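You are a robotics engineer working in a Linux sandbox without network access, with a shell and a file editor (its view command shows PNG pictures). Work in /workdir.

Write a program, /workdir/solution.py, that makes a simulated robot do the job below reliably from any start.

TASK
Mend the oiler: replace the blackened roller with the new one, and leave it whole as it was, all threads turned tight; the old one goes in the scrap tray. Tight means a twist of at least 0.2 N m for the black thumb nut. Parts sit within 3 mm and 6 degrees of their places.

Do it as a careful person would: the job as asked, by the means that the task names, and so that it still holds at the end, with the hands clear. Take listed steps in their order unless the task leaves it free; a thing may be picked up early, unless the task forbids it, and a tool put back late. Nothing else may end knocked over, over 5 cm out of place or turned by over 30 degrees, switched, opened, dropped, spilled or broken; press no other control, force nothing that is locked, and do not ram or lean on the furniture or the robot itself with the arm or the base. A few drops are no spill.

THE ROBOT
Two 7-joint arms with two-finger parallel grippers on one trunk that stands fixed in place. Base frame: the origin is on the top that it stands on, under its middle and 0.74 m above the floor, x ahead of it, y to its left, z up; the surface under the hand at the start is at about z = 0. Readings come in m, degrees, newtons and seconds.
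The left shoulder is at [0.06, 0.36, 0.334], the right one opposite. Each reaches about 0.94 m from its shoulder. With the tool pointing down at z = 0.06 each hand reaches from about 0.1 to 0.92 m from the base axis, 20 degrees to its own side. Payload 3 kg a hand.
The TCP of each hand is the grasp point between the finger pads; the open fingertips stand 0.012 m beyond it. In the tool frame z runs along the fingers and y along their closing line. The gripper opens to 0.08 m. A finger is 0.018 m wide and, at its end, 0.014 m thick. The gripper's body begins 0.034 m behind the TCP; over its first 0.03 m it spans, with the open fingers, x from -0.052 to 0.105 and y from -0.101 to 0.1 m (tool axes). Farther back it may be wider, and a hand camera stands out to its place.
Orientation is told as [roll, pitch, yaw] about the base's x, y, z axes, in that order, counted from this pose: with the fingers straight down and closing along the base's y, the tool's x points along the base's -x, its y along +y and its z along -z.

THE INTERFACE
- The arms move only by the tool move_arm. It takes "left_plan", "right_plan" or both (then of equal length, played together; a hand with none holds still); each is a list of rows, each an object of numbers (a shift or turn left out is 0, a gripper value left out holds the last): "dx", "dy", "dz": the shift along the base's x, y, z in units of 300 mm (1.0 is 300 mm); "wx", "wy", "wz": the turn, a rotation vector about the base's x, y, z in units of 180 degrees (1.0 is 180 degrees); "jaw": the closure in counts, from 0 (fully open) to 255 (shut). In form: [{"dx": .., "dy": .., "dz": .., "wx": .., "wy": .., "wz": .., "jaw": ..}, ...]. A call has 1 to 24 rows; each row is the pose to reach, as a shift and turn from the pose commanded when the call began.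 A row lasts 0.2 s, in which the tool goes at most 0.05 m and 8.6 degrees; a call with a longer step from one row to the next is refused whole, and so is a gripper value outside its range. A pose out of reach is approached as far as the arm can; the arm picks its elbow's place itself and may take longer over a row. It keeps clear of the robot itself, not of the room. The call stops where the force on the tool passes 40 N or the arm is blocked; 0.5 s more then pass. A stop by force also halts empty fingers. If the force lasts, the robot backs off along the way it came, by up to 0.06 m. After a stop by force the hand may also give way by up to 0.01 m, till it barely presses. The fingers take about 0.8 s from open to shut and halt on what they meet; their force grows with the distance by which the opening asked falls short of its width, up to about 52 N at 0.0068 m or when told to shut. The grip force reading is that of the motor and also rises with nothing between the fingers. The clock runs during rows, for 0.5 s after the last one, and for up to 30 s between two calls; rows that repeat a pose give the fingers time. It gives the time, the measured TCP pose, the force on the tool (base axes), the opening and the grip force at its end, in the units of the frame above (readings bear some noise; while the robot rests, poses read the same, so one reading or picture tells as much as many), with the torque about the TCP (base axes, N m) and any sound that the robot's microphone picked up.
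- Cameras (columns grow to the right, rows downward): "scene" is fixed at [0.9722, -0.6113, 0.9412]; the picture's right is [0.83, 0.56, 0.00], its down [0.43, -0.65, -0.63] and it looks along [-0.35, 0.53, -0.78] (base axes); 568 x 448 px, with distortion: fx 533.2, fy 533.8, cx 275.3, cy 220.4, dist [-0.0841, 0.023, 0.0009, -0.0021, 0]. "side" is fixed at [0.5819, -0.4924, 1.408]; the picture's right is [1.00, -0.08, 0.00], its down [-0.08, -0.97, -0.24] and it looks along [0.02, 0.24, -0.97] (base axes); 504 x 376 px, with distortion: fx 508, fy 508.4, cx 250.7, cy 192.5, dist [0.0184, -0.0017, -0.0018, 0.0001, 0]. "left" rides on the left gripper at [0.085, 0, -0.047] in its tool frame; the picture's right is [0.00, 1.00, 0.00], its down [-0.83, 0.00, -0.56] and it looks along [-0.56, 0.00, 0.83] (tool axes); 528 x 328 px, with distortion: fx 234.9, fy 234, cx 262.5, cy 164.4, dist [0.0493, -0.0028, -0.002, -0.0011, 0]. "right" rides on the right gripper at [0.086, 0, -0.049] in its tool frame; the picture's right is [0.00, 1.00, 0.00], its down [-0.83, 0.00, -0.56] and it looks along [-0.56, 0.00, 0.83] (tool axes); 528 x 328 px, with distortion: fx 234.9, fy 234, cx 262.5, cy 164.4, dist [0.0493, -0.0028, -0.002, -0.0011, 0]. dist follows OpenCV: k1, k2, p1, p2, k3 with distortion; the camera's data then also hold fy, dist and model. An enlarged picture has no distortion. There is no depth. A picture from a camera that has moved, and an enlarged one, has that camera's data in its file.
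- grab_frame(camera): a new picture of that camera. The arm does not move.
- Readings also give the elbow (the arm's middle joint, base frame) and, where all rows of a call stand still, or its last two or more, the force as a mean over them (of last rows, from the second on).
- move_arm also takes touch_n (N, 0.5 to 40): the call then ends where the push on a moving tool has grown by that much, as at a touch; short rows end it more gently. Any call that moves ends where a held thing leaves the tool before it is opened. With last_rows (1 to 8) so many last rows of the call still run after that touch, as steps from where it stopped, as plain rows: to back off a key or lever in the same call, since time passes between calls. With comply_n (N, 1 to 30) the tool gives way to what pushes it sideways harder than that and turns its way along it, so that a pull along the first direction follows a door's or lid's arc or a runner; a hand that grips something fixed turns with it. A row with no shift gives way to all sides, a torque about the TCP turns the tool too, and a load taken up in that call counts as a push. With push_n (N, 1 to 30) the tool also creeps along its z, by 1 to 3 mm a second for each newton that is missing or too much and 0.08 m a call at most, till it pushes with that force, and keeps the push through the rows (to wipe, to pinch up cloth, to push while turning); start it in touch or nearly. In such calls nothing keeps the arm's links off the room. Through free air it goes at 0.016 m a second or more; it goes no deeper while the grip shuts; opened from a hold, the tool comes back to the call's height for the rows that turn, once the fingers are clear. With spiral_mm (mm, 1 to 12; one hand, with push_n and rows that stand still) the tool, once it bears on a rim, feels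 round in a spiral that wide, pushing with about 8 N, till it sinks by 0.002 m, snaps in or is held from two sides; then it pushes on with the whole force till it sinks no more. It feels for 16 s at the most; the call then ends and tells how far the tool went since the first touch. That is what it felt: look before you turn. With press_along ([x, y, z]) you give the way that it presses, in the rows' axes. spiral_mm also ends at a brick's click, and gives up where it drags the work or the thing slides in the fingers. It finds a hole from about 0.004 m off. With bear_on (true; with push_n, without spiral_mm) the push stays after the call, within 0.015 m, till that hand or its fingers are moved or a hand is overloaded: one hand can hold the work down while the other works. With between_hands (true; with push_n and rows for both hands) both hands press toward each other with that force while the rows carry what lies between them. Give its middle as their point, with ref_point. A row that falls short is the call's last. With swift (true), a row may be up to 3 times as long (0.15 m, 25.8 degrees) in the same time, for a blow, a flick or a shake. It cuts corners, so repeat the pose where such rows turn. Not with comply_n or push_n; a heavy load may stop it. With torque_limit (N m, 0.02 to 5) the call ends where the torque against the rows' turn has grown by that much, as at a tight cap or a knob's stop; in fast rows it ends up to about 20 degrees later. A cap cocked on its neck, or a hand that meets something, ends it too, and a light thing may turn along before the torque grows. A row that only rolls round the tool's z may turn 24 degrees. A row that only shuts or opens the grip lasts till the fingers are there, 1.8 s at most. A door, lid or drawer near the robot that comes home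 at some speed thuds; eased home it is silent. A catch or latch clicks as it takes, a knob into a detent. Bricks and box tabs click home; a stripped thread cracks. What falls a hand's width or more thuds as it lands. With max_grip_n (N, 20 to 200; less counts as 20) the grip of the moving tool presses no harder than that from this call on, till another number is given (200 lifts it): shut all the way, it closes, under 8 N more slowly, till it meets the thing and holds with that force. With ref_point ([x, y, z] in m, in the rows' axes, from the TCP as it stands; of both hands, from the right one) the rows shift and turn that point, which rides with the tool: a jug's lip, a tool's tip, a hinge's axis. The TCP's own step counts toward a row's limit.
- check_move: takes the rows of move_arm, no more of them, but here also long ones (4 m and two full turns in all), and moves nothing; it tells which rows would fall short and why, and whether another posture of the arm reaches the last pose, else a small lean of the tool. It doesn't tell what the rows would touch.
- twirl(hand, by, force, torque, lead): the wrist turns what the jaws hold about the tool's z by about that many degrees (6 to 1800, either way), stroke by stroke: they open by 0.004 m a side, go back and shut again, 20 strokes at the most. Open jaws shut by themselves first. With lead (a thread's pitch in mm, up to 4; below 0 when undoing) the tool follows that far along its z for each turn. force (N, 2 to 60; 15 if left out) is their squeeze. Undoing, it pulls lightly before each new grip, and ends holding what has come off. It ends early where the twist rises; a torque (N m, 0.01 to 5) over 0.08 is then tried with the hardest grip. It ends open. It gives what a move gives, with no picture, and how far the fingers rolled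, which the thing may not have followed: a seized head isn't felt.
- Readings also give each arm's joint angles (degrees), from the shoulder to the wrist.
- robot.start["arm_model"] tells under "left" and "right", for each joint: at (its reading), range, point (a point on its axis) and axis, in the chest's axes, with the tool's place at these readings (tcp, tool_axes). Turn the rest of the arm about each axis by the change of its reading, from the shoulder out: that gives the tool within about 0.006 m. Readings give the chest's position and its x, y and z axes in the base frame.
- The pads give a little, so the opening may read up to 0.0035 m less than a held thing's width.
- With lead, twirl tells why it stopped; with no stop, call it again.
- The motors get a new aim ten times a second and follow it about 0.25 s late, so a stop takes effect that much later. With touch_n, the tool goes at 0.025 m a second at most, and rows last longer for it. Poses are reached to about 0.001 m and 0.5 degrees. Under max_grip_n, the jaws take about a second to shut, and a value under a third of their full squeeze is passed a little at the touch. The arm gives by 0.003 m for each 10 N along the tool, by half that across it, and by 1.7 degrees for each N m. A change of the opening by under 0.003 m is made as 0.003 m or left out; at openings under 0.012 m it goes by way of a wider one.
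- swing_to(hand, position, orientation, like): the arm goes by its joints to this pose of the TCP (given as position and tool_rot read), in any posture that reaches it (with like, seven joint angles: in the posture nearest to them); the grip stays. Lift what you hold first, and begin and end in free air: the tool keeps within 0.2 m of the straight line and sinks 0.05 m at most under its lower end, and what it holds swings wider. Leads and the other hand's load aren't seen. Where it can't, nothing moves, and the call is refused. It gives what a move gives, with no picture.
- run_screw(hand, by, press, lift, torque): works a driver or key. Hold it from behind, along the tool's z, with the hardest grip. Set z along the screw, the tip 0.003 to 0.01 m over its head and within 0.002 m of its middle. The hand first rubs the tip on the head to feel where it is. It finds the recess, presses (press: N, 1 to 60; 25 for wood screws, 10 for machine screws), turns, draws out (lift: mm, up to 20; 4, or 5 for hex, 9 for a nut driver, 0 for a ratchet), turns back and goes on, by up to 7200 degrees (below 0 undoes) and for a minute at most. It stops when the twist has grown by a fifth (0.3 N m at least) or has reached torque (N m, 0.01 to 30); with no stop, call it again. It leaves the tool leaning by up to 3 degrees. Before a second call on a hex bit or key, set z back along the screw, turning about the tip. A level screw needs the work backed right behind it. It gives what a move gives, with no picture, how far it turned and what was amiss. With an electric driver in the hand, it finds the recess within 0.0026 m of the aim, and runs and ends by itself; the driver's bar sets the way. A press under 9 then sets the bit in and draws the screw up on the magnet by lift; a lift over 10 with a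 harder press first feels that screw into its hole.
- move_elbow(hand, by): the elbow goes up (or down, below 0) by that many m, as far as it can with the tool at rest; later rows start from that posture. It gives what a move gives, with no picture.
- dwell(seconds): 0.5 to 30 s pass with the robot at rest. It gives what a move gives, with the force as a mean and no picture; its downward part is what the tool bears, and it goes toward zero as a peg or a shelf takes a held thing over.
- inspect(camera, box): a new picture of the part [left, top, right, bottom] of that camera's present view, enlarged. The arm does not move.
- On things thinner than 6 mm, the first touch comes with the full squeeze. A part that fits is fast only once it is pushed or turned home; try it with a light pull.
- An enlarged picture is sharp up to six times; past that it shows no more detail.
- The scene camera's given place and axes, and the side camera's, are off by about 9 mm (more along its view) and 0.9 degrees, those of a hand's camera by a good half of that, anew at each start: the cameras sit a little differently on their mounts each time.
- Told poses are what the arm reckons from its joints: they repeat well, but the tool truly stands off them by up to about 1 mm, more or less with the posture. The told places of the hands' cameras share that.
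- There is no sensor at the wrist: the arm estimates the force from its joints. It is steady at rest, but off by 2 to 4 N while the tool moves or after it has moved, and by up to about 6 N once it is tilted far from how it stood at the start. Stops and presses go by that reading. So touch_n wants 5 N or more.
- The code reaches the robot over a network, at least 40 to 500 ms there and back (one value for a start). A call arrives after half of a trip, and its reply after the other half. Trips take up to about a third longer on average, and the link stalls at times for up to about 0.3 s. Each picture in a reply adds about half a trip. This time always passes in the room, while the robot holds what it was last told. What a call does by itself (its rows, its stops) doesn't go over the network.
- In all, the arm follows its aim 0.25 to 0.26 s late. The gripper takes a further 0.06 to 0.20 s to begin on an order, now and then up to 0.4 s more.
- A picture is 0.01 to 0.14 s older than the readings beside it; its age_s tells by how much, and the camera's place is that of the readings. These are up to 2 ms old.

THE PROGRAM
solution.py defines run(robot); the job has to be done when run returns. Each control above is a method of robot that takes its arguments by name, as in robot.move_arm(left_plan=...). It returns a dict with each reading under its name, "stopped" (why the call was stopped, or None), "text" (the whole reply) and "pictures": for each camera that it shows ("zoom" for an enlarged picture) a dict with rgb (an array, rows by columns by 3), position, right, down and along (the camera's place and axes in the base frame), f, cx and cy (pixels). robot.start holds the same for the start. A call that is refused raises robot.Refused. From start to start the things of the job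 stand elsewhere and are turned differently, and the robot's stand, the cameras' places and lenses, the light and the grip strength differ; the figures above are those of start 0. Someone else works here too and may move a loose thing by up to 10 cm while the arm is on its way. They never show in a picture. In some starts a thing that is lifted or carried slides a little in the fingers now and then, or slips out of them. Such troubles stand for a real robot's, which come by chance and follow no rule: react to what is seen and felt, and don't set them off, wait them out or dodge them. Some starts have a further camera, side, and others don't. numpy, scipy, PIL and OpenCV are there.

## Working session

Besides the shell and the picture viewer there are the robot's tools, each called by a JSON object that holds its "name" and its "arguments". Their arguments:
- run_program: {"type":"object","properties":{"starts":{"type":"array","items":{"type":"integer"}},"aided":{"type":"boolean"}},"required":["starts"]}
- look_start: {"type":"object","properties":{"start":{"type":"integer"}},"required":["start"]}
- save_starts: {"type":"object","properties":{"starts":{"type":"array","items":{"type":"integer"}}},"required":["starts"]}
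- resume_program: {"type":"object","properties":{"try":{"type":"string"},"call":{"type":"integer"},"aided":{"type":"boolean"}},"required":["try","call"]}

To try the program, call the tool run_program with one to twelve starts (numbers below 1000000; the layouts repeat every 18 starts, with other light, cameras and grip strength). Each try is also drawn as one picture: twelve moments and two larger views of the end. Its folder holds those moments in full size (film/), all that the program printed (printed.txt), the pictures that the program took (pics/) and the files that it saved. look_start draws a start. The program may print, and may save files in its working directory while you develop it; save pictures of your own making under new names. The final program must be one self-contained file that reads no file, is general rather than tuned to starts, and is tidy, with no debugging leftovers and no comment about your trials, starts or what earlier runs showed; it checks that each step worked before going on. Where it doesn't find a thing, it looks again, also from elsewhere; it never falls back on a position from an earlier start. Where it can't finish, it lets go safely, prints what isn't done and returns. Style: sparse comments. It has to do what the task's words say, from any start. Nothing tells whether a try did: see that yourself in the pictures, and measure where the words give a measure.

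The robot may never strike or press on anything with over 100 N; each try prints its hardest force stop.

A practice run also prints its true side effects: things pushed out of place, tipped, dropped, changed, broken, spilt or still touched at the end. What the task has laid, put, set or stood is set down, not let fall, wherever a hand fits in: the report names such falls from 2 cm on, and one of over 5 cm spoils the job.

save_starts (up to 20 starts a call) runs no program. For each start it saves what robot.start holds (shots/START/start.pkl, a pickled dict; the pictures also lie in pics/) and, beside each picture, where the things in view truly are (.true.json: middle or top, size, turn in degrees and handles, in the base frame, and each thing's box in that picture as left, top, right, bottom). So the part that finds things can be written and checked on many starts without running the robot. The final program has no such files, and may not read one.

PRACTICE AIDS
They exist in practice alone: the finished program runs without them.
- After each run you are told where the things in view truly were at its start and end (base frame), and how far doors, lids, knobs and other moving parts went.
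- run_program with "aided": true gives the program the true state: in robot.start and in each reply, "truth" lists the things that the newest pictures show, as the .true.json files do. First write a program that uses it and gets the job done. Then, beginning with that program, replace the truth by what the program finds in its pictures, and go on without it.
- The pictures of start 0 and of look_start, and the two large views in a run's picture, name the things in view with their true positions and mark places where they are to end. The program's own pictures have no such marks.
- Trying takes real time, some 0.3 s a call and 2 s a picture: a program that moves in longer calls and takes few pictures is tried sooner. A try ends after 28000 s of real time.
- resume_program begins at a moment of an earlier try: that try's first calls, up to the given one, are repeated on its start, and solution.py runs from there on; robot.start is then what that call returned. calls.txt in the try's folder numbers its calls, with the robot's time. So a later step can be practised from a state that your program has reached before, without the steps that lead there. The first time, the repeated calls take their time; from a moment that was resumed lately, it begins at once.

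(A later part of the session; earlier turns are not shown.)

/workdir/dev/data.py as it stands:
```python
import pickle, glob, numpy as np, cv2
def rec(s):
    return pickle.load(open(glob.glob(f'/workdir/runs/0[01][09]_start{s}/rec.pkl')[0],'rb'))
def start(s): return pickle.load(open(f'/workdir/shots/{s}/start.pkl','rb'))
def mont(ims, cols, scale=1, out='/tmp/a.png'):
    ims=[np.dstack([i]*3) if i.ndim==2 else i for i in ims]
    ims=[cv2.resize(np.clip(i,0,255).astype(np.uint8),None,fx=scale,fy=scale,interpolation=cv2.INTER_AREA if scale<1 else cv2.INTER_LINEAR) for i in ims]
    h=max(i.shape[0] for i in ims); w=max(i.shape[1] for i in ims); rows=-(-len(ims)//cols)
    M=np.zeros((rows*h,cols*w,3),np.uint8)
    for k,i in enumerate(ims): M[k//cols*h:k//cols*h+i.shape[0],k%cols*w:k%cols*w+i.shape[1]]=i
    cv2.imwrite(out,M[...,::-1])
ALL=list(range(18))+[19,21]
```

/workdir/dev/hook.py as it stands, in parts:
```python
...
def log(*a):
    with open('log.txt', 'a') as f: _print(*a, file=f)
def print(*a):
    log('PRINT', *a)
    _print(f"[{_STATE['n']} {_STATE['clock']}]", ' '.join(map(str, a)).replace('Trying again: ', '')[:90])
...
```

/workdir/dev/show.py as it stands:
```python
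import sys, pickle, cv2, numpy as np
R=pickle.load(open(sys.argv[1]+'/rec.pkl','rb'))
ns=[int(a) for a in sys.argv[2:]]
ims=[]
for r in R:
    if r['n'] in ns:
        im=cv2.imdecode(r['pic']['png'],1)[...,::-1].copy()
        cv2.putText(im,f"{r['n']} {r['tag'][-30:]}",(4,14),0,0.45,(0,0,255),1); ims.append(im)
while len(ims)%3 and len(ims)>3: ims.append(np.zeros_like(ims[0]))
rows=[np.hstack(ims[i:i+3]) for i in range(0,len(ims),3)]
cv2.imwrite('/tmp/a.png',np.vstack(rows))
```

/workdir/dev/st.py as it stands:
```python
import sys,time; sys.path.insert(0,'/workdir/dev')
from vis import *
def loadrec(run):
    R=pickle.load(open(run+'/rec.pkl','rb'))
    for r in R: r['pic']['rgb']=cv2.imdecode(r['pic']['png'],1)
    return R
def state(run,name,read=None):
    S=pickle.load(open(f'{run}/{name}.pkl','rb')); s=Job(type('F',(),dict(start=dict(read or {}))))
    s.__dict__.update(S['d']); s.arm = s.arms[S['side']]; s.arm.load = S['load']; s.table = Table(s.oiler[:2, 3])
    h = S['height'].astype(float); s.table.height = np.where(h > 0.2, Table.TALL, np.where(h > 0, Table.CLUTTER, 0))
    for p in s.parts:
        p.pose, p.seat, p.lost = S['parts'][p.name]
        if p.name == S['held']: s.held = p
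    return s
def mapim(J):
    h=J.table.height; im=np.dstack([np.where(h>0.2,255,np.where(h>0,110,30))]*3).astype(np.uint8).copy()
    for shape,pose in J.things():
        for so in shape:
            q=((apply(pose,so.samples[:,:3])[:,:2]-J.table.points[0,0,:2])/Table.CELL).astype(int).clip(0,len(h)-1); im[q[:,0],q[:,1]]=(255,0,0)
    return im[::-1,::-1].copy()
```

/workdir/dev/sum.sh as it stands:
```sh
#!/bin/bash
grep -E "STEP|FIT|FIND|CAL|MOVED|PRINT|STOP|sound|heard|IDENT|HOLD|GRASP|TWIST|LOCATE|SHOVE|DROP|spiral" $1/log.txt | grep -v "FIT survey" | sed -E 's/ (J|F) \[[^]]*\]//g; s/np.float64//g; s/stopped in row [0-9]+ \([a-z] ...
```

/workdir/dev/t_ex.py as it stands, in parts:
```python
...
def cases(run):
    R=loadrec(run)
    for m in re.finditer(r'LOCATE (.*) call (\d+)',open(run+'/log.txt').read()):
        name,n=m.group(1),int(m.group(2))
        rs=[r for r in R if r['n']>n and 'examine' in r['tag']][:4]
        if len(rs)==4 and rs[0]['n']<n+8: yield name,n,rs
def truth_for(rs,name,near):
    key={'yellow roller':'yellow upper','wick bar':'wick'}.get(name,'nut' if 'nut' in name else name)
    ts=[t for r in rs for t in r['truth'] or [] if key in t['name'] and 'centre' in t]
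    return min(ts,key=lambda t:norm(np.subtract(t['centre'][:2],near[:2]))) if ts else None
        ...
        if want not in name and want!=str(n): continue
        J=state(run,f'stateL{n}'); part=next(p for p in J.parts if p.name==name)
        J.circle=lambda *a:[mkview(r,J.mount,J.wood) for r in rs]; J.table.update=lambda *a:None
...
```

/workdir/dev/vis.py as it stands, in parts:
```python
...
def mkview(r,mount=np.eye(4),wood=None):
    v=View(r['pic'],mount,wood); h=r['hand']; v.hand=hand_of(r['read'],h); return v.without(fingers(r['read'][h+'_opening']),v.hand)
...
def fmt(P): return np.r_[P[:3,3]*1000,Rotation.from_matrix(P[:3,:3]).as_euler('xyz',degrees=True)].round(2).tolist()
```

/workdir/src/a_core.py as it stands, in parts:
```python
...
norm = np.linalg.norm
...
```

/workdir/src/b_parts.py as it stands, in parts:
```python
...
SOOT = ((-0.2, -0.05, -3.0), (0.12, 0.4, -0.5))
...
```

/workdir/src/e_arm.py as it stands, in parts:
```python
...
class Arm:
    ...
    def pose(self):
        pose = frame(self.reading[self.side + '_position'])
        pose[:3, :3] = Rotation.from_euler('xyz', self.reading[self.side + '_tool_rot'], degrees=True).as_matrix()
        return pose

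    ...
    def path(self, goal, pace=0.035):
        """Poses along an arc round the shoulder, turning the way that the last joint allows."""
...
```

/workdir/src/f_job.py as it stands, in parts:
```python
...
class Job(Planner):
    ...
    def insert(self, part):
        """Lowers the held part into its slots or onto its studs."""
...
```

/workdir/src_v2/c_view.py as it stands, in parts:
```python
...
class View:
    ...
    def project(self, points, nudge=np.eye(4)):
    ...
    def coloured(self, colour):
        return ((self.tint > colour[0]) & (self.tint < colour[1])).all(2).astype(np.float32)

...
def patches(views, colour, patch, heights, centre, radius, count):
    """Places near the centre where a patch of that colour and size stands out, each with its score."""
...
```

```bash
cd /workdir; dev/sum.sh runs/021_start80 170 | sed -n '/DROPPED wick/,$p' | head -48; grep -E "^(35[0-8]|34[0-9]) " runs/021_start80/log.txt | sed -E 's/ (J|F) \[[^]]*\]//g' | cut -c1-150
```

```text
DROPPED wick bar [-14.7, -70.3, 122.9, 40.0, 0.3, -171.4]
PRINT Trying again: injected
LOCATE wick bar call 313
   IDENT wick bar 0.69 [521.1, -222.6, 16.6, -179.7, -0.2, 171.9] tilt 180
   GRASP wick bar [40.0, -0.1, -2.1, 180.0, -25.0, -0.0] hand [481.5, -217.0, 18.8, 0.3, 24.8, 172.0]
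   SHOVE wick bar ([436.9, -210.7, 19.3, 0.0, -20.0, 81.9], [0.099, -0.014, 0.0])
PRINT Trying again: the wick bar first had to be pushed into the open
LOCATE wick bar call 333
   IDENT wick bar 0.7 [613.6, -235.1, 16.3, -179.3, 0.1, 171.9] tilt 179
   GRASP wick bar [-10.0, -0.2, -2.9, 180.0, -45.0, 180.0] hand [623.5, -236.6, 19.2, -1.0, 44.9, -8.9]
   HOLD wick bar [-1.7, -0.2, 5.7, -0.0, 0.3, 0.3] err [-2.4, -0.2, -5.7] -17.9 true [0.393, -0.257, 0.194] 90
356 827.4 put_in>park>set_down>lower [0.3992, -0.2651, 0.0754] [-0.1, -45.4, 126.1] Tz -0.29 op 0.0232 39.9 STOP  touch
357 828.8 put_in>park>set_down>lower [0.3993, -0.2649, 0.0754] [-0.1, -45.4, 126.1] Tz -0.21 op 0.0232 40.2 STOP  touch
LOCATE wick bar call 359
   IDENT wick bar 0.68 [397.4, -260.9, 66.8, -48.3, 89.8, 78.6] tilt 90 err [-0.8, -0.6, 1.0] -48.4 true [0.393, -0.256, 0.066] 90
   GRASP wick bar [-40.0, 0.0, 9.0, 0.0, 45.0, 180.0] hand [392.0, -253.8, 106.8, 0.2, -44.8, -53.3]
   HOLD wick bar [-0.9, -0.2, 0.6, -0.0, -0.7, -0.1] err [-0.5, 0.3, 1.2] -72.1 true [0.394, -0.255, 0.163] 90
383 890.0 put_in>park>set_down>lower [0.3922, -0.2541, 0.1068] [0.6, -44.8, -53.3] Tz 0.13 op 0.024 40.0 STOP  touch
384 891.2 put_in>park>set_down>lower [0.392, -0.2539, 0.1068] [0.5, -44.8, -53.3] Tz 0.13 op 0.024 39.8 STOP  touch
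PRINT Trying again: the wick bar met something on its way down
   HOLD wick bar [0.1, 0.1, 0.1, -0.0, -0.1, 0.0] err [-0.5, -0.4, 1.6] -87.5 true [0.393, -0.256, 0.16] 90
392 905.7 put_in>park>set_down>lower [0.3921, -0.2539, 0.1068] [0.6, -44.8, -53.3] Tz -0.22 op 0.024 40.0 STOP  touch
393 906.9 put_in>park>set_down>lower [0.3922, -0.2538, 0.1068] [0.5, -44.8, -53.3] Tz -0.16 op 0.024 40.0 STOP  touch
PRINT Trying again: the wick bar met something on its way down
   HOLD wick bar [-0.2, -0.1, 0.1, 0.0, 0.1, 0.0] err [-0.5, -0.4, 1.3] 83.7 true [0.393, -0.256, 0.158] 90
401 921.4 put_in>park>set_down>lower [0.3925, -0.2538, 0.1067] [0.6, -44.8, -53.3] Tz -0.5 op 0.024 39.5 STOP  touch
402 922.5 put_in>park>set_down>lower [0.3925, -0.2538, 0.1067] [0.5, -44.8, -53.3] Tz -0.47 op 0.024 39.7 STOP  touch
PRINT Trying again: the wick bar met something on its way down
   HOLD wick bar [-0.3, -0.0, 0.1, -0.0, -0.1, -0.0] err [-0.5, -0.2, 1.7] 70.5 true [0.393, -0.256, 0.163] 90
410 937.2 put_in>park>set_down>lower [0.3919, -0.2542, 0.1067] [0.6, -44.9, -53.3] Tz -0.47 op 0.024 39.9 STOP  touch
411 938.4 put_in>park>set_down>lower [0.3919, -0.2542, 0.1067] [0.5, -44.8, -53.3] Tz -0.38 op 0.024 39.8 STOP  touch
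PRINT Trying again: the wick bar met something on its way down
   HOLD wick bar [0.3, 0.2, -0.1, -0.0, -0.1, 0.1] err [-0.8, -0.2, 1.3] 58.1 true [0.393, -0.256, 0.16] 90
419 953.1 put_in>park>set_down>lower [0.3918, -0.2539, 0.1067] [0.6, -44.8, -53.3] Tz -0.2 op 0.024 40.1 STOP  touch
420 954.3 put_in>park>set_down>lower [0.3918, -0.2539, 0.1067] [0.5, -44.8, -53.3] Tz -0.24 op 0.024 40.4 STOP  touch
PRINT Trying again: the wick bar met something on its way down
   HOLD wick bar [-0.5, -0.0, 0.2, 0.0, -0.1, -0.0] err [-0.3, -0.4, 1.7] 55.2 true [0.393, -0.256, 0.158] 90
428 968.9 put_in>park>set_down>lower [0.3922, -0.2541, 0.1067] [0.6, -44.8, -53.3] Tz -0.25 op 0.024 40.2 STOP  touch
429 970.1 put_in>park>set_down>lower [0.392, -0.254, 0.1067] [0.5, -44.8, -53.3] Tz -0.19 op 0.024 40.1 STOP  touch
PRINT Trying again: the wick bar met something on its way down
   HOLD wick bar [0.1, -0.1, 0.1, 0.0, 0.1, 0.0] err [-0.5, 0.0, 1.5] 57.4 true [0.393, -0.256, 0.158] 90
435 982.8 put_in>park>set_down>lower [0.3916, -0.2543, 0.1065] [0.6, -44.8, -53.3] Tz -0.1 op 0.024 39.5 STOP  touch
436 984.0 put_in>park>set_down>lower [0.3917, -0.2543, 0.1065] [0.5, -44.8, -53.3] Tz -0.17 op 0.024 39.6 STOP  touch
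PRINT Trying again: the wick bar met something on its way down
   HOLD wick bar [0.2, 0.1, -0.1, 0.0, 0.1, -0.0] err [-0.5, -0.5, 1.5] 58.7 true [0.392, -0.256, 0.166] 90
442 997.3 put_in>park>set_down>lower [0.3916, -0.2543, 0.1066] [0.6, -44.8, -53.3] Tz -0.06 op 0.024 39.7 STOP  touch
443 998.5 put_in>park>set_down>lower [0.3915, -0.2543, 0.1065] [0.5, -44.8, -53.3] Tz -0.13 op 0.024 40.5 STOP  touch
PRINT Trying again: the wick bar met something on its way down
340 LOOK locate>examine>circle>look
341 769.9 locate>examine>circle>travel>go [0.62, -0.2373, 0.2099] [-0.1, 0.0, -77.7] Tz -0.13 op 0.036 0.1 
342 LOOK locate>examine>circle>look
343 797.8 put_in>pick>take>hover>travel>go [0.6583, -0.2415, 0.1649] [-1.4, 44.8, -8.8] Tz -0.38 op 0.036 0.0 
344 798.8 put_in>pick>take>hover>grip [0.6583, -0.2415, 0.165] [-1.3, 44.8, -8.9] Tz -0.38 op 0.036 0.0 
345 800.5 put_in>pick>take>hover>go [0.6587, -0.2403, 0.0546] [-0.9, 45.1, -8.5] Tz -0.38 op 0.036 0.0 
346 801.7 put_in>pick>take>descend>settle>go [0.6587, -0.242, 0.0544] [-0.9, 45.1, -9.1] Tz -0.35 op 0.036 0.0 
347 802.9 put_in>pick>take>descend>settle>go [0.6579, -0.2413, 0.0545] [-1.3, 44.7, -8.8] Tz -0.44 op 0.036 0.0 
348 806.3 put_in>pick>take>descend>lower [0.6235, -0.2361, 0.0195] [-1.3, 44.7, -8.9] Tz -0.35 op 0.036 0.1 
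349 807.6 put_in>pick>take>grip [0.6235, -0.2361, 0.0194] [-1.3, 44.7, -8.8] Tz -0.35 op 0.0232 40.5 
350 810.2 put_in>pick>take>lift>rise>go [0.6239, -0.2363, 0.1651] [-1.3, 44.7, -8.8] Tz -0.32 op 0.0232 39.2 
351 814.3 put_in>park>travel>rise>go [0.6231, -0.2361, 0.2038] [-1.3, 44.7, -8.9] Tz -0.56 op 0.0232 39.8 
352 819.4 put_in>park>travel>go [0.463, -0.2545, 0.204] [-0.6, -19.6, 87.8] Tz -0.02 op 0.0232 40.2 
353 822.0 put_in>park>travel>go [0.3996, -0.2659, 0.2036] [-0.1, -45.4, 126.2] Tz -0.31 op 0.0232 40.0 
354 LOOK put_in>park>check_hold>look
355 824.2 put_in>park>set_down>go [0.399, -0.2644, 0.1181] [-0.1, -45.4, 126.2] Tz -0.09 op 0.0232 39.7 
356 827.4 put_in>park>set_down>lower [0.3992, -0.2651, 0.0754] [-0.1, -45.4, 126.1] Tz -0.29 op 0.0232 39.9 STOP stopped in row 12 (right hand): the f
357 828.8 put_in>park>set_down>lower [0.3993, -0.2649, 0.0754] [-0.1, -45.4, 126.1] Tz -0.21 op 0.0232 40.2 STOP stopped in row 3 (right hand): the fo
358 830.0 put_in>park>set_down>let_go>grip [0.3993, -0.2649, 0.0754] [-0.1, -45.4, 126.1] Tz -0.22 op 0.0333 0.0 
```

```bash
cd /workdir; grep -E "^(37[3-9]|38[0-9]|390) " runs/021_start80/log.txt | sed -E 's/ (F) \[[^]]*\]//g' | cut -c1-260
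```

```text
373 870.6 put_in>pick>take>descend>settle>go [0.3708, -0.2255, 0.142] [0.5, -44.8, -53.3] Tz -0.14 op 0.0362 0.0 J [-30, -78, 105, 162, 60, 44, 62] 
374 874.3 put_in>pick>take>descend>lower [0.3922, -0.2533, 0.1069] [0.5, -44.8, -53.3] Tz -0.2 op 0.0362 0.2 J [-34, -92, 114, 160, 80, 50, 52] 
375 875.7 put_in>pick>take>grip [0.3922, -0.2533, 0.1069] [0.5, -44.8, -53.3] Tz -0.19 op 0.024 40.5 J [-34, -92, 114, 160, 80, 50, 52] 
376 877.3 put_in>pick>take>lift>rise>go [0.3917, -0.2538, 0.1651] [0.5, -44.8, -53.3] Tz -0.51 op 0.024 39.7 J [-31, -94, 104, 162, 72, 56, 49] 
377 880.4 put_in>park>travel>rise>go [0.3923, -0.2534, 0.2037] [0.5, -44.8, -53.2] Tz -0.26 op 0.024 40.5 J [-31, -99, 97, 163, 69, 62, 45]  right hand out of reach, approached as far as the arm can: row 3 (row 3: the arm would meet the robot's body; short by 
378 881.4 put_in>park>travel>go [0.3923, -0.2533, 0.2037] [0.5, -44.8, -53.2] Tz -0.25 op 0.024 40.5 J [-31, -99, 97, 163, 69, 62, 45]  right hand out of reach, approached as far as the arm can: row 1 (row 1: the arm would meet the robot's body; short by 0.012
379 882.4 put_in>park>travel>go [0.3923, -0.2533, 0.2037] [0.5, -44.8, -53.3] Tz -0.25 op 0.024 39.7 J [-31, -99, 97, 163, 69, 62, 45]  right hand out of reach, approached as far as the arm can: row 1 (row 1: the arm would meet the robot's body; short by 0.013
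380 LOOK put_in>park>check_hold>look
381 884.0 put_in>park>set_down>go [0.3923, -0.2533, 0.2037] [0.5, -44.8, -53.2] Tz -0.24 op 0.024 39.5 J [-31, -99, 97, 163, 69, 62, 45]  right hand out of reach, approached as far as the arm can: row 1 (row 1: the arm would meet the robot's body; short by 0.0
382 885.0 put_in>park>set_down>go [0.3923, -0.2533, 0.2037] [0.5, -44.8, -53.3] Tz -0.25 op 0.024 39.9 J [-31, -99, 97, 163, 69, 62, 45]  right hand out of reach, approached as far as the arm can: row 1 (row 1: the arm would meet the robot's body; short by 0.0
383 890.0 put_in>park>set_down>lower [0.3922, -0.2541, 0.1068] [0.6, -44.8, -53.3] Tz 0.13 op 0.024 40.0 J [-34, -93, 114, 160, 80, 51, 52] STOP stopped in row 21 (right hand): the force on the tool changed by as much as was asked; the commanded pose now lies 
384 891.2 put_in>park>set_down>lower [0.392, -0.2539, 0.1068] [0.5, -44.8, -53.3] Tz 0.13 op 0.024 39.8 J [-34, -92, 114, 160, 80, 51, 52] STOP stopped in row 2 (right hand): the force on the tool changed by as much as was asked; the commanded pose now lies on
385 892.8 recover>rise>go [0.3917, -0.2536, 0.1653] [0.5, -44.8, -53.3] Tz -0.35 op 0.024 40.0 J [-32, -93, 103, 162, 72, 55, 49] 
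386 896.3 put_in>park>travel>rise>go [0.3915, -0.2538, 0.2006] [0.5, -44.8, -53.2] Tz -0.34 op 0.024 40.2 J [-31, -98, 97, 163, 69, 61, 46]  right hand out of reach, approached as far as the arm can: row 3 (row 3: the arm would meet the robot's body; short by 
387 897.3 put_in>park>travel>go [0.3915, -0.2536, 0.2005] [0.5, -44.8, -53.2] Tz -0.33 op 0.024 39.4 J [-31, -98, 97, 163, 69, 61, 46]  right hand out of reach, approached as far as the arm can: row 1 (row 1: the arm would meet the robot's body; short by 0.013
388 898.2 put_in>park>travel>go [0.3915, -0.2536, 0.2005] [0.5, -44.8, -53.3] Tz -0.35 op 0.024 40.3 J [-31, -98, 97, 163, 69, 61, 46]  right hand out of reach, approached as far as the arm can: row 1 (row 1: the arm would meet the robot's body; short by 0.014
389 LOOK put_in>park>check_hold>look
390 899.8 put_in>park>set_down>go [0.3915, -0.2536, 0.2005] [0.5, -44.8, -53.3] Tz -0.34 op 0.024 40.0 J [-31, -98, 97, 163, 69, 61, 46]  right hand out of reach, approached as far as the arm can: row 1 (row 1: the arm would meet the robot's body; short by 0.0
```

```bash
cd /workdir; grep -lE "robot's body" runs/*/log.txt | head -30; grep -hE "robot's body" runs/*/log.txt | sed -E 's/ (F) \[[^]]*\]//g; s/Tz.*J /J /; s/right hand out of reach, approached as far as the arm can//' | awk '{k=$4 $5 $6; k=substr($4,1,5) substr($5,1,5); if(!(k in s)){s[k]=1; print}}' | cut -c1-230 | head -20; grep -hE "out of reach" runs/0{18,19,20,21}*/log.txt | grep -v "robot's body" | sed -E 's/ (F) \[[^]]*\]//g; s/Tz.*J /J /; s/hand out of reach, approached as far as the arm can//' | cut -c1-230 | head
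```

```text
runs/018_start100/log.txt
runs/021_start78/log.txt
runs/021_start80/log.txt
89 238.7 take_off>pick>take>lift>rise>go [0.4301, -0.3117, 0.1003] [0.2, -13.6, -1.3] J [-66, 9, 59, 160, -76, 6, 68] STOP stopped in row 6 (right hand): the arm was blocked (arm near the robot's body); the commanded pose is now t
PRINT Trying again: stopped in row 6 (right hand): the arm was blocked (arm near the robot's body); the commanded pose is now the measured one
273 588.9 locate>examine>circle>travel>go [0.0414, 0.0362, 0.3595] [0.0, 0.1, -87.3] J [-48, 34, 145, 142, -20, 69, -163]  : row 18 (row 18: the arm would meet the robot's body; short by 0.029 m and 4.0 degrees)
276 592.5 locate>examine>circle>travel>go [0.0209, 0.0316, 0.249] [0.1, -0.3, -150.8] J [-47, 25, 142, 152, -20, 50, -98]  : row 9 (row 9: the arm would meet the robot's body; short by 0.012 m and 7.0 degrees)
377 880.4 put_in>park>travel>rise>go [0.3923, -0.2534, 0.2037] [0.5, -44.8, -53.2] J [-31, -99, 97, 163, 69, 62, 45]  : row 3 (row 3: the arm would meet the robot's body; short by 0.011 m and 0.0 degrees)
365 765.3 put_in>pick>take>approach>travel>go [0.736, -0.3328, 0.1849] [0.2, -32.9, -172.9] J [-1, 73, 17, 21, -18, 120, -182]  right : row 6 (row 6: the arm is stretched; short by 0.013 m and 7.0 degrees)
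367 767.4 put_in>pick>take>go [0.735, -0.3325, 0.1822] [0.1, -33.5, -172.8] J [-2, 71, 18, 26, -17, 118, -181]  right : row 1 (row 1: the arm is stretched; short by 0.016 m and 3.0 degrees)
368 768.3 put_in>pick>take>settle>go [0.7341, -0.333, 0.1806] [0.1, -33.7, -172.9] J [-1, 72, 17, 24, -18, 119, -182]  right : row 1 (row 1: the arm is stretched; short by 0.032 m and 6.0 degrees)
369 769.4 put_in>pick>take>settle>go [0.7336, -0.3323, 0.179] [0.1, -33.7, -172.8] J [-1, 74, 18, 21, -18, 120, -182]  right : row 1 (row 1: the arm is stretched; short by 0.031 m and 6.0 degrees)
370 770.6 put_in>pick>take>settle>go [0.7327, -0.3322, 0.1758] [0.4, -34.2, -173.0] J [-1, 73, 18, 23, -18, 119, -181]  right : row 1 (row 1: the arm is stretched; short by 0.027 m and 5.0 degrees)
373 778.1 put_in>pick>take>go [0.7188, -0.3353, 0.1361] [0.3, -38.5, -172.6] J [-2, 76, 22, 25, -22, 119, -181]  right : row 3 (row 3: the arm is stretched; short by 0.02 m and 2.0 degrees)
376 781.5 locate>examine>circle>travel>rise>go [0.7168, -0.3355, 0.1796] [0.4, -38.5, -172.7] J [1, 70, 9, 28, -11, 121, -183]  right : row 2 (row 2: the arm is stretched; short by 0.015 m and 0.0 degrees)
385 806.2 put_in>pick>take>approach>travel>go [0.7374, -0.3345, 0.1723] [0.2, 33.5, -6.9] J [-1, 71, 5, 27, 0, 116, 9]  right : row 15 (row 15: the arm is stretched; short by 0.004 m and 4.0 degrees)
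387 807.8 put_in>pick>take>go [0.7356, -0.3344, 0.1713] [-0.3, 33.8, -6.8] J [-1, 71, 5, 27, 0, 116, 9]  right : row 1 (row 1: the arm is stretched; short by 0.007 m and 5.0 degrees)
388 808.6 put_in>pick>take>settle>go [0.7341, -0.3339, 0.1699] [0.0, 34.1, -5.7] J [-1, 69, 5, 30, 0, 115, 8]  right : row 1 (row 1: the arm is stretched; short by 0.006 m and 4.0 degrees)grep: runs/019*/log.txt: No such file or directory
```

```bash
cd /workdir; dev/sum.sh runs/021_start78 170 | sed -n '/DROPPED black/,$p' | head -14; python dev/show.py runs/021_start78 $(grep -E "LOOK locate>examine" runs/021_start78/log.txt | awk '$1>161{print $1}' | head -4); cat dev/vis.py
```

```text
DROPPED blackened roller [0.1, -61.3, 61.7, -0.3, -0.2, 5.8]
PRINT Trying again: injected
LOCATE blackened roller call 161
   IDENT blackened roller 0.25 [500.1, -144.8, 18.2, -2.5, -0.8, -1.0] tilt 3 err [-0.9, 64.0, 21.0] -9.0 true [0.5, -0.209, 0.015] 15
   IDENT blackened roller 0.24 [498.4, -144.8, 18.5, -6.1, 1.3, 0.9] tilt 6 err [-0.7, 63.5, 25.3] -7.1 true [0.5, -0.209, 0.015] 15
   IDENT blackened roller 0.22 [502.3, -203.4, 146.5, 10.3, -1.9, 2.7] tilt 11 err [6.9, 29.0, 143.3] -5.3 true [0.5, -0.209, 0.015] 15
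   IDENT blackened roller 0.24 [501.2, -146.6, 18.8, -13.8, -3.2, -2.4] tilt 14 err [-1.2, 59.7, 33.6] -10.4 true [0.5, -0.209, 0.015] 15
   IDENT blackened roller 0.25 [503.7, -201.3, 140.3, -13.8, -11.6, 3.6] tilt 18 err [29.3, -21.8, 135.2] -4.4 true [0.5, -0.209, 0.015] 15
   IDENT blackened roller 0.28 [499.8, -140.4, 13.4, 3.7, -1.9, -1.8] tilt 4 err [-2.5, 68.3, 9.0] -9.8 true [0.5, -0.209, 0.015] 15
   IDENT blackened roller 0.26 [500.7, -210.9, 147.0, -27.7, 1.5, 5.0] tilt 28 err [-2.9, -63.0, 131.0] -3.0 true [0.5, -0.209, 0.015] 15
   IDENT blackened roller 0.2 [498.0, -197.9, 146.0, 21.0, -0.5, 5.4] tilt 21 err [0.1, 57.6, 133.3] -2.6 true [0.5, -0.209, 0.015] 15
   IDENT blackened roller 0.42 [508.6, -209.3, 159.0, 9.4, 5.9, 14.0] tilt 11 err [-6.5, 21.2, 157.5] 6.0 true [0.5, -0.209, 0.015] 15
   IDENT blackened roller 0.31 [496.9, -149.5, 3.5, 24.7, 8.4, -7.2] tilt 26 err [-8.8, 47.9, -21.3] -15.2 true [0.5, -0.209, 0.015] 15
PRINT Stopped, as the blackened roller was not found. Not done: scrap the blackened roller, put in the new roller, put in the yellow roller, put in the wick bar, put in t
import sys; sys.path.insert(0,'/workdir/dev')
from data import *
import glob as _g
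for _f in sorted(_g.glob('/workdir/src/[a-z]_*.py')): exec(compile(open(_f).read(),_f,'exec'))
def hand_of(read,h):
    P=frame(read[h+'_position']); P[:3,:3]=Rotation.from_euler('xyz',read[h+'_tool_rot'],degrees=True).as_matrix(); return P
def mkview(r,mount=np.eye(4),wood=None):
    v=View(r['pic'],mount,wood); h=r['hand']; v.hand=hand_of(r['read'],h); return v.without(fingers(r['read'][h+'_opening']),v.hand)
def draw(v,items,S=2,crop=None):
    im=cv2.resize(v.rgb*(0.6+0.4*v.usable[...,None]),None,fx=S,fy=S,interpolation=cv2.INTER_CUBIC).clip(0,255).astype(np.uint8); allp=[]
    for shape,pose in items:
        p,_=contour(shape,apply(inverse(pose),v.pose[:3,3]),1); q=((v.project(apply(pose,p))+0.5)*S-0.5).round().astype(int); allp.append(q)
        for u,w in q:
            if 0<=u<im.shape[1] and 0<=w<im.shape[0]: im[w,u]=(0,255,0); im[w,max(u-1,0)]=(0,255,0)
    if crop:
        c=np.vstack(allp); c=(c.min(0).clip(0)+np.minimum(c.max(0),im.shape[1::-1]))//2; x=int(np.clip(c[0]-crop[0]//2,0,max(0,im.shape[1]-crop[0]))); y=int(np.clip(c[1]-crop[1]//2,0,max(0,im.shape[0]-crop[1])))
        im=im[y:y+crop[1],x:x+crop[0]]
    return im
def true_of(R,name):
    return next(t for r in R for t in r['truth'] if t['name']==name and 'centre' in t)
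def fmt(P): return np.r_[P[:3,3]*1000,Rotation.from_matrix(P[:3,:3]).as_euler('xyz',degrees=True)].round(2).tolist()
```

View /tmp/a.png

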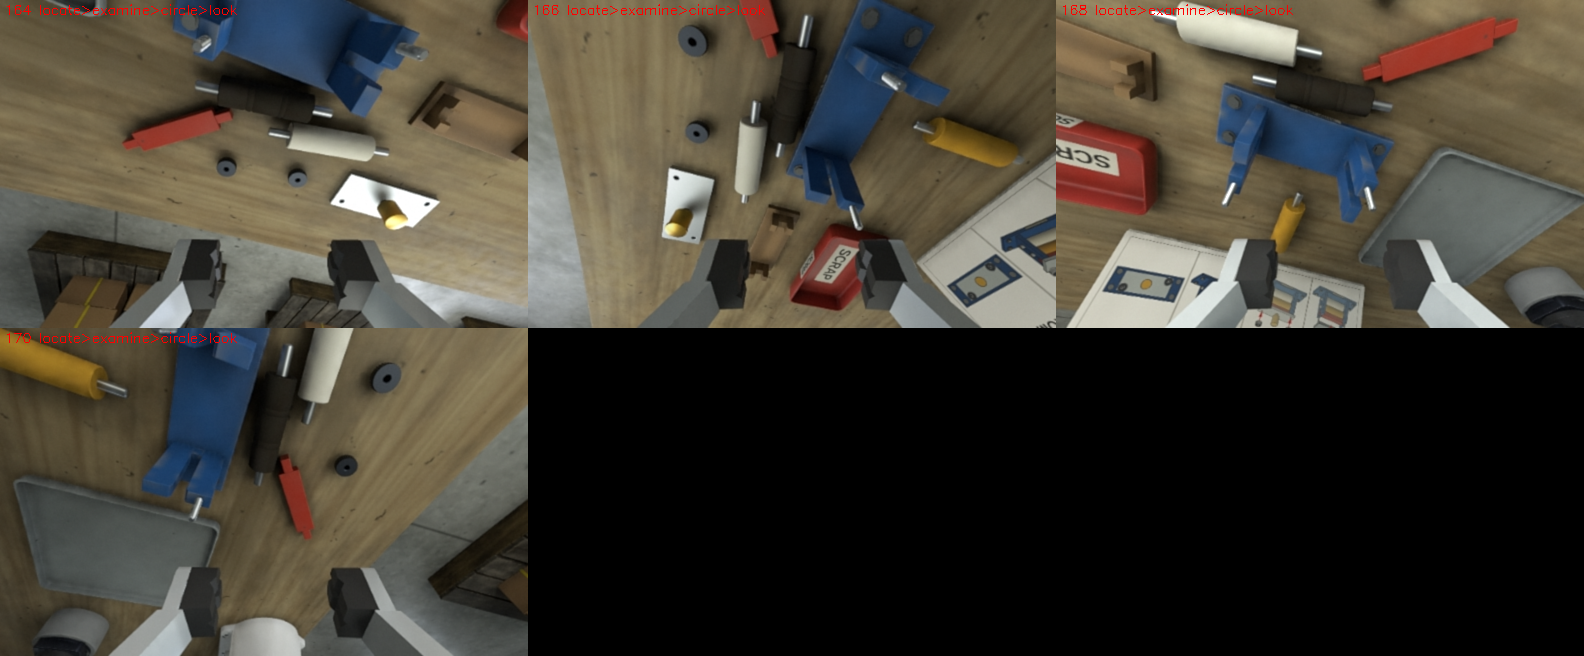

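```bash
cd /workdir; cat > /tmp/t1.py <<'E'
import sys; sys.path.insert(0,'/workdir/dev')
from st import *
run='runs/021_start78'; R=loadrec(run); J=state(run,'stateL161')
rs=[r for r in R if r['n'] in (164,166,168,170)]
vs=[mkview(r,J.mount,J.wood) for r in rs]
for v in vs:
    px=v.project(np.array([[0.5+d,-0.209,0.028] for d in (-0.03,0,0.03)])).round().astype(int)
    print([ (v.tint[p[1],p[0]].round(2).tolist(), v.smooth[p[1],p[0]].round().tolist()) for p in px if 0<=p[1]<328], J.wood.round(2))
cv2.imwrite('/tmp/a.png',np.hstack([v.coloured(SOOT)*255 for v in vs[:3]]))
for p,s in patches(vs,SOOT,J.old.patch,np.arange(0.005,0.135,0.005),J.old.pose[:2,3],0.14,4): print(fmt(p),s)
E
python /tmp/t1.py
```

```text
[([-0.019999999552965164, 0.07000000029802322, -0.25999999046325684], [36.0, 34.0, 28.0]), ([-0.019999999552965164, 0.019999999552965164, -0.3400000035762787], [36.0, 33.0, 26.0]), ([0.029999999329447746, 0.019999999552965164, -0.30000001192092896], [37.0, 33.0, 26.0])] [ 0.11 -0.3   4.44]
[([-0.019999999552965164, 0.07999999821186066, -0.1599999964237213], [34.0, 32.0, 26.0]), ([-0.05000000074505806, 0.019999999552965164, -0.17000000178813934], [33.0, 31.0, 24.0]), ([0.009999999776482582, 0.019999999552965164, -0.1899999976158142], [33.0, 30.0, 23.0])] [ 0.11 -0.3   4.44]
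[([-0.019999999552965164, 0.10000000149011612, -0.10000000149011612], [43.0, 39.0, 33.0]), ([-0.05000000074505806, 0.03999999910593033, -0.009999999776482582], [42.0, 39.0, 31.0]), ([-0.009999999776482582, 0.029999999329447746, 0.03999999910593033], [42.0, 38.0, 30.0])] [ 0.11 -0.3   4.44]
[([-0.019999999552965164, 0.10000000149011612, -0.3799999952316284], [32.0, 29.0, 24.0]), ([-0.03999999910593033, 0.05000000074505806, -0.23999999463558197], [32.0, 30.0, 24.0]), ([0.019999999552965164, 0.05000000074505806, -0.20999999344348907], [33.0, 29.0, 23.0])] [ 0.11 -0.3   4.44]
[493.86, -193.72, 10.0, 0.0, 0.0, 7.5] 0.32765838503837585[ WARN:0@0.971] global loadsave.cpp:1063 imwrite_ Unsupported depth image for selected encoder is fallbacked to CV_8U.
```

```bash
cd /workdir; cat > dev/t_soot.py <<'E'
import sys; sys.path.insert(0,'/workdir/dev')
from t_ex import *
import vis
C=[]
for run in sorted(glob.glob('runs/0*')):
    if not os.path.exists(run+'/rec.pkl') or not os.path.exists(run+'/log.txt') or 'LOCATE blackened' not in open(run+'/log.txt').read(): continue
    for name,n,rs in cases(run):
        if 'black' in name and os.path.exists(f'{run}/stateL{n}.pkl'):
            t=truth_for(rs,name,np.zeros(3))
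            if t: C.append((run,n,rs,t))
for run,n,rs,t in C:
    J=state(run,f'stateL{n}'); out=[]
    vs=[mkview(r,J.mount,J.wood) for r in rs]
    raw=[np.log(v.smooth[...,1]+4)-J.wood[2] for v in vs]; loc=[v.tint[...,2].copy() for v in vs]
    px=[v.project(np.array([t['centre']])+(0,0,0.012))[0].round().astype(int) for v in vs]
    g=[round(float(a[p[1],p[0]]),2) for a,p in zip(raw,px) if 0<=p[1]<328 and 0<=p[0]<528]
    for floor,thr in ((-9,-0.5),(-0.15,-0.5),(-0.25,-0.4),(0,-0.6)):
        for v,a,b in zip(vs,raw,loc): v.tint[...,2]=a-np.maximum(a-b,floor)
        col=(SOOT[0],(*SOOT[1][:2],thr))
        ps=list(patches(vs,col,J.old.patch,np.arange(0.005,0.135,0.005),J.old.pose[:2,3],0.14,2))
        out.append(' '.join(f"{norm(p[:3,3]-t['centre'])*1000:3.0f}/{s:.2f}" for p,s in ps).ljust(18))
    print(run[5:].ljust(14),n,f"z{t['centre'][2]:.3f}",'|'.join(out),g,flush=True)
E
python dev/t_soot.py
```

```text
015_start37    134 z0.030   3/0.50          |  1/0.86          |  1/0.86          |  1/0.86  72/0.15  [-0.99, -0.85, -0.88, -0.92]
016_start62    250 z0.015   3/0.51          |  5/0.75 139/0.25 |  5/0.75 139/0.25 |  2/0.74 139/0.28  [-1.09, -1.25, -1.09, -1.21]
016_start62    272 z0.015   2/0.52          |  2/0.78  71/0.30 |  2/0.78  71/0.30 |  2/0.78  71/0.32  [-1.15, -1.14, -1.19, -1.28]
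016_start62    296 z0.015   1/0.51          |  1/0.78  71/0.28 |  1/0.78  71/0.28 |  1/0.78  80/0.31  [-1.03, -1.17, -1.22, -1.13]
016_start62    317 z0.015   1/0.48          |  1/0.77  71/0.25 |  1/0.77  71/0.25 |  1/0.77  71/0.28  [-1.05, -1.02, -1.23, -1.13]
016_start62    337 z0.015   3/0.51          |  2/0.77  73/0.27 |  2/0.77  73/0.27 |  2/0.76  73/0.31  [-0.98, -1.2, -1.17, -1.27]
016_start62    357 z0.015   1/0.51          |  1/0.77  74/0.30 |  1/0.77  74/0.30 |  1/0.77  75/0.33  [-1.09, -1.14, -1.17, -1.26]
016_start62    377 z0.015   3/0.51          |  2/0.78  71/0.29 |  2/0.78  71/0.29 |  2/0.78  71/0.32  [-1.11, -1.1, -1.15, -1.11]
016_start62    399 z0.015   6/0.50          |  2/0.78  71/0.27 |  2/0.78  71/0.27 |  2/0.77  72/0.29  [-1.13, -1.15, -1.12, -1.08]
016_start62    419 z0.015   1/0.54          |  1/0.78  72/0.29 |  1/0.78  72/0.29 |  1/0.77  71/0.31  [-1.18, -1.08, -1.28, -1.15]
016_start62    441 z0.015   1/0.49          |  2/0.77  71/0.25 |  2/0.77  71/0.25 |  2/0.77  73/0.30  [-1.07, -1.07, -1.19, -1.13]
016_start62    464 z0.015   1/0.51          |  1/0.78  73/0.30 |  1/0.78  73/0.30 |  1/0.78  74/0.33  [-1.18, -1.07, -1.28, -1.23]
016_start62    485 z0.015   3/0.52          |  2/0.77  71/0.25 |  2/0.77  71/0.25 |  2/0.77  77/0.29  [-1.04, -1.2, -1.2, -1.17]
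016_start62    504 z0.015   1/0.51          |  2/0.77  71/0.24 |  2/0.77  71/0.24 |  2/0.76  71/0.28  [-1.0, -1.09, -1.32, -1.12]
016_start62    527 z0.015   1/0.54          |  1/0.77  71/0.30 |  1/0.77  71/0.30 |  3/0.76  70/0.32  [-1.15, -1.15, -1.18, -1.28]
020_start72    142 z0.030   5/0.36 140/0.16 |  1/0.86 140/0.15 |  1/0.86 140/0.17 |  1/0.86 140/0.16  [-1.11, -1.05, -1.32, -1.11]
021_start77    223 z0.015   1/0.60  74/0.22 |  1/0.87  74/0.22 |  1/0.87  74/0.26 |  1/0.85  74/0.22  [-0.93, -0.92, -0.8, -0.91]
021_start77    246 z0.015   6/0.55  75/0.17 |  2/0.92  87/0.19 |  0/0.92  73/0.20 |  2/0.92  87/0.21  [-0.91, -0.86, -0.86, -0.91]
021_start78    161 z0.015  17/0.33          |  5/0.77  72/0.20 |  5/0.77  72/0.22 |  5/0.79  73/0.20  [-0.82, -0.88, -0.67, -0.91]
021_start80    152 z0.015   5/0.62  73/0.18 |  5/0.77 100/0.25 |  5/0.77 100/0.25 |  5/0.76 100/0.27  [-1.12, -1.21, -1.1, -1.12]
```

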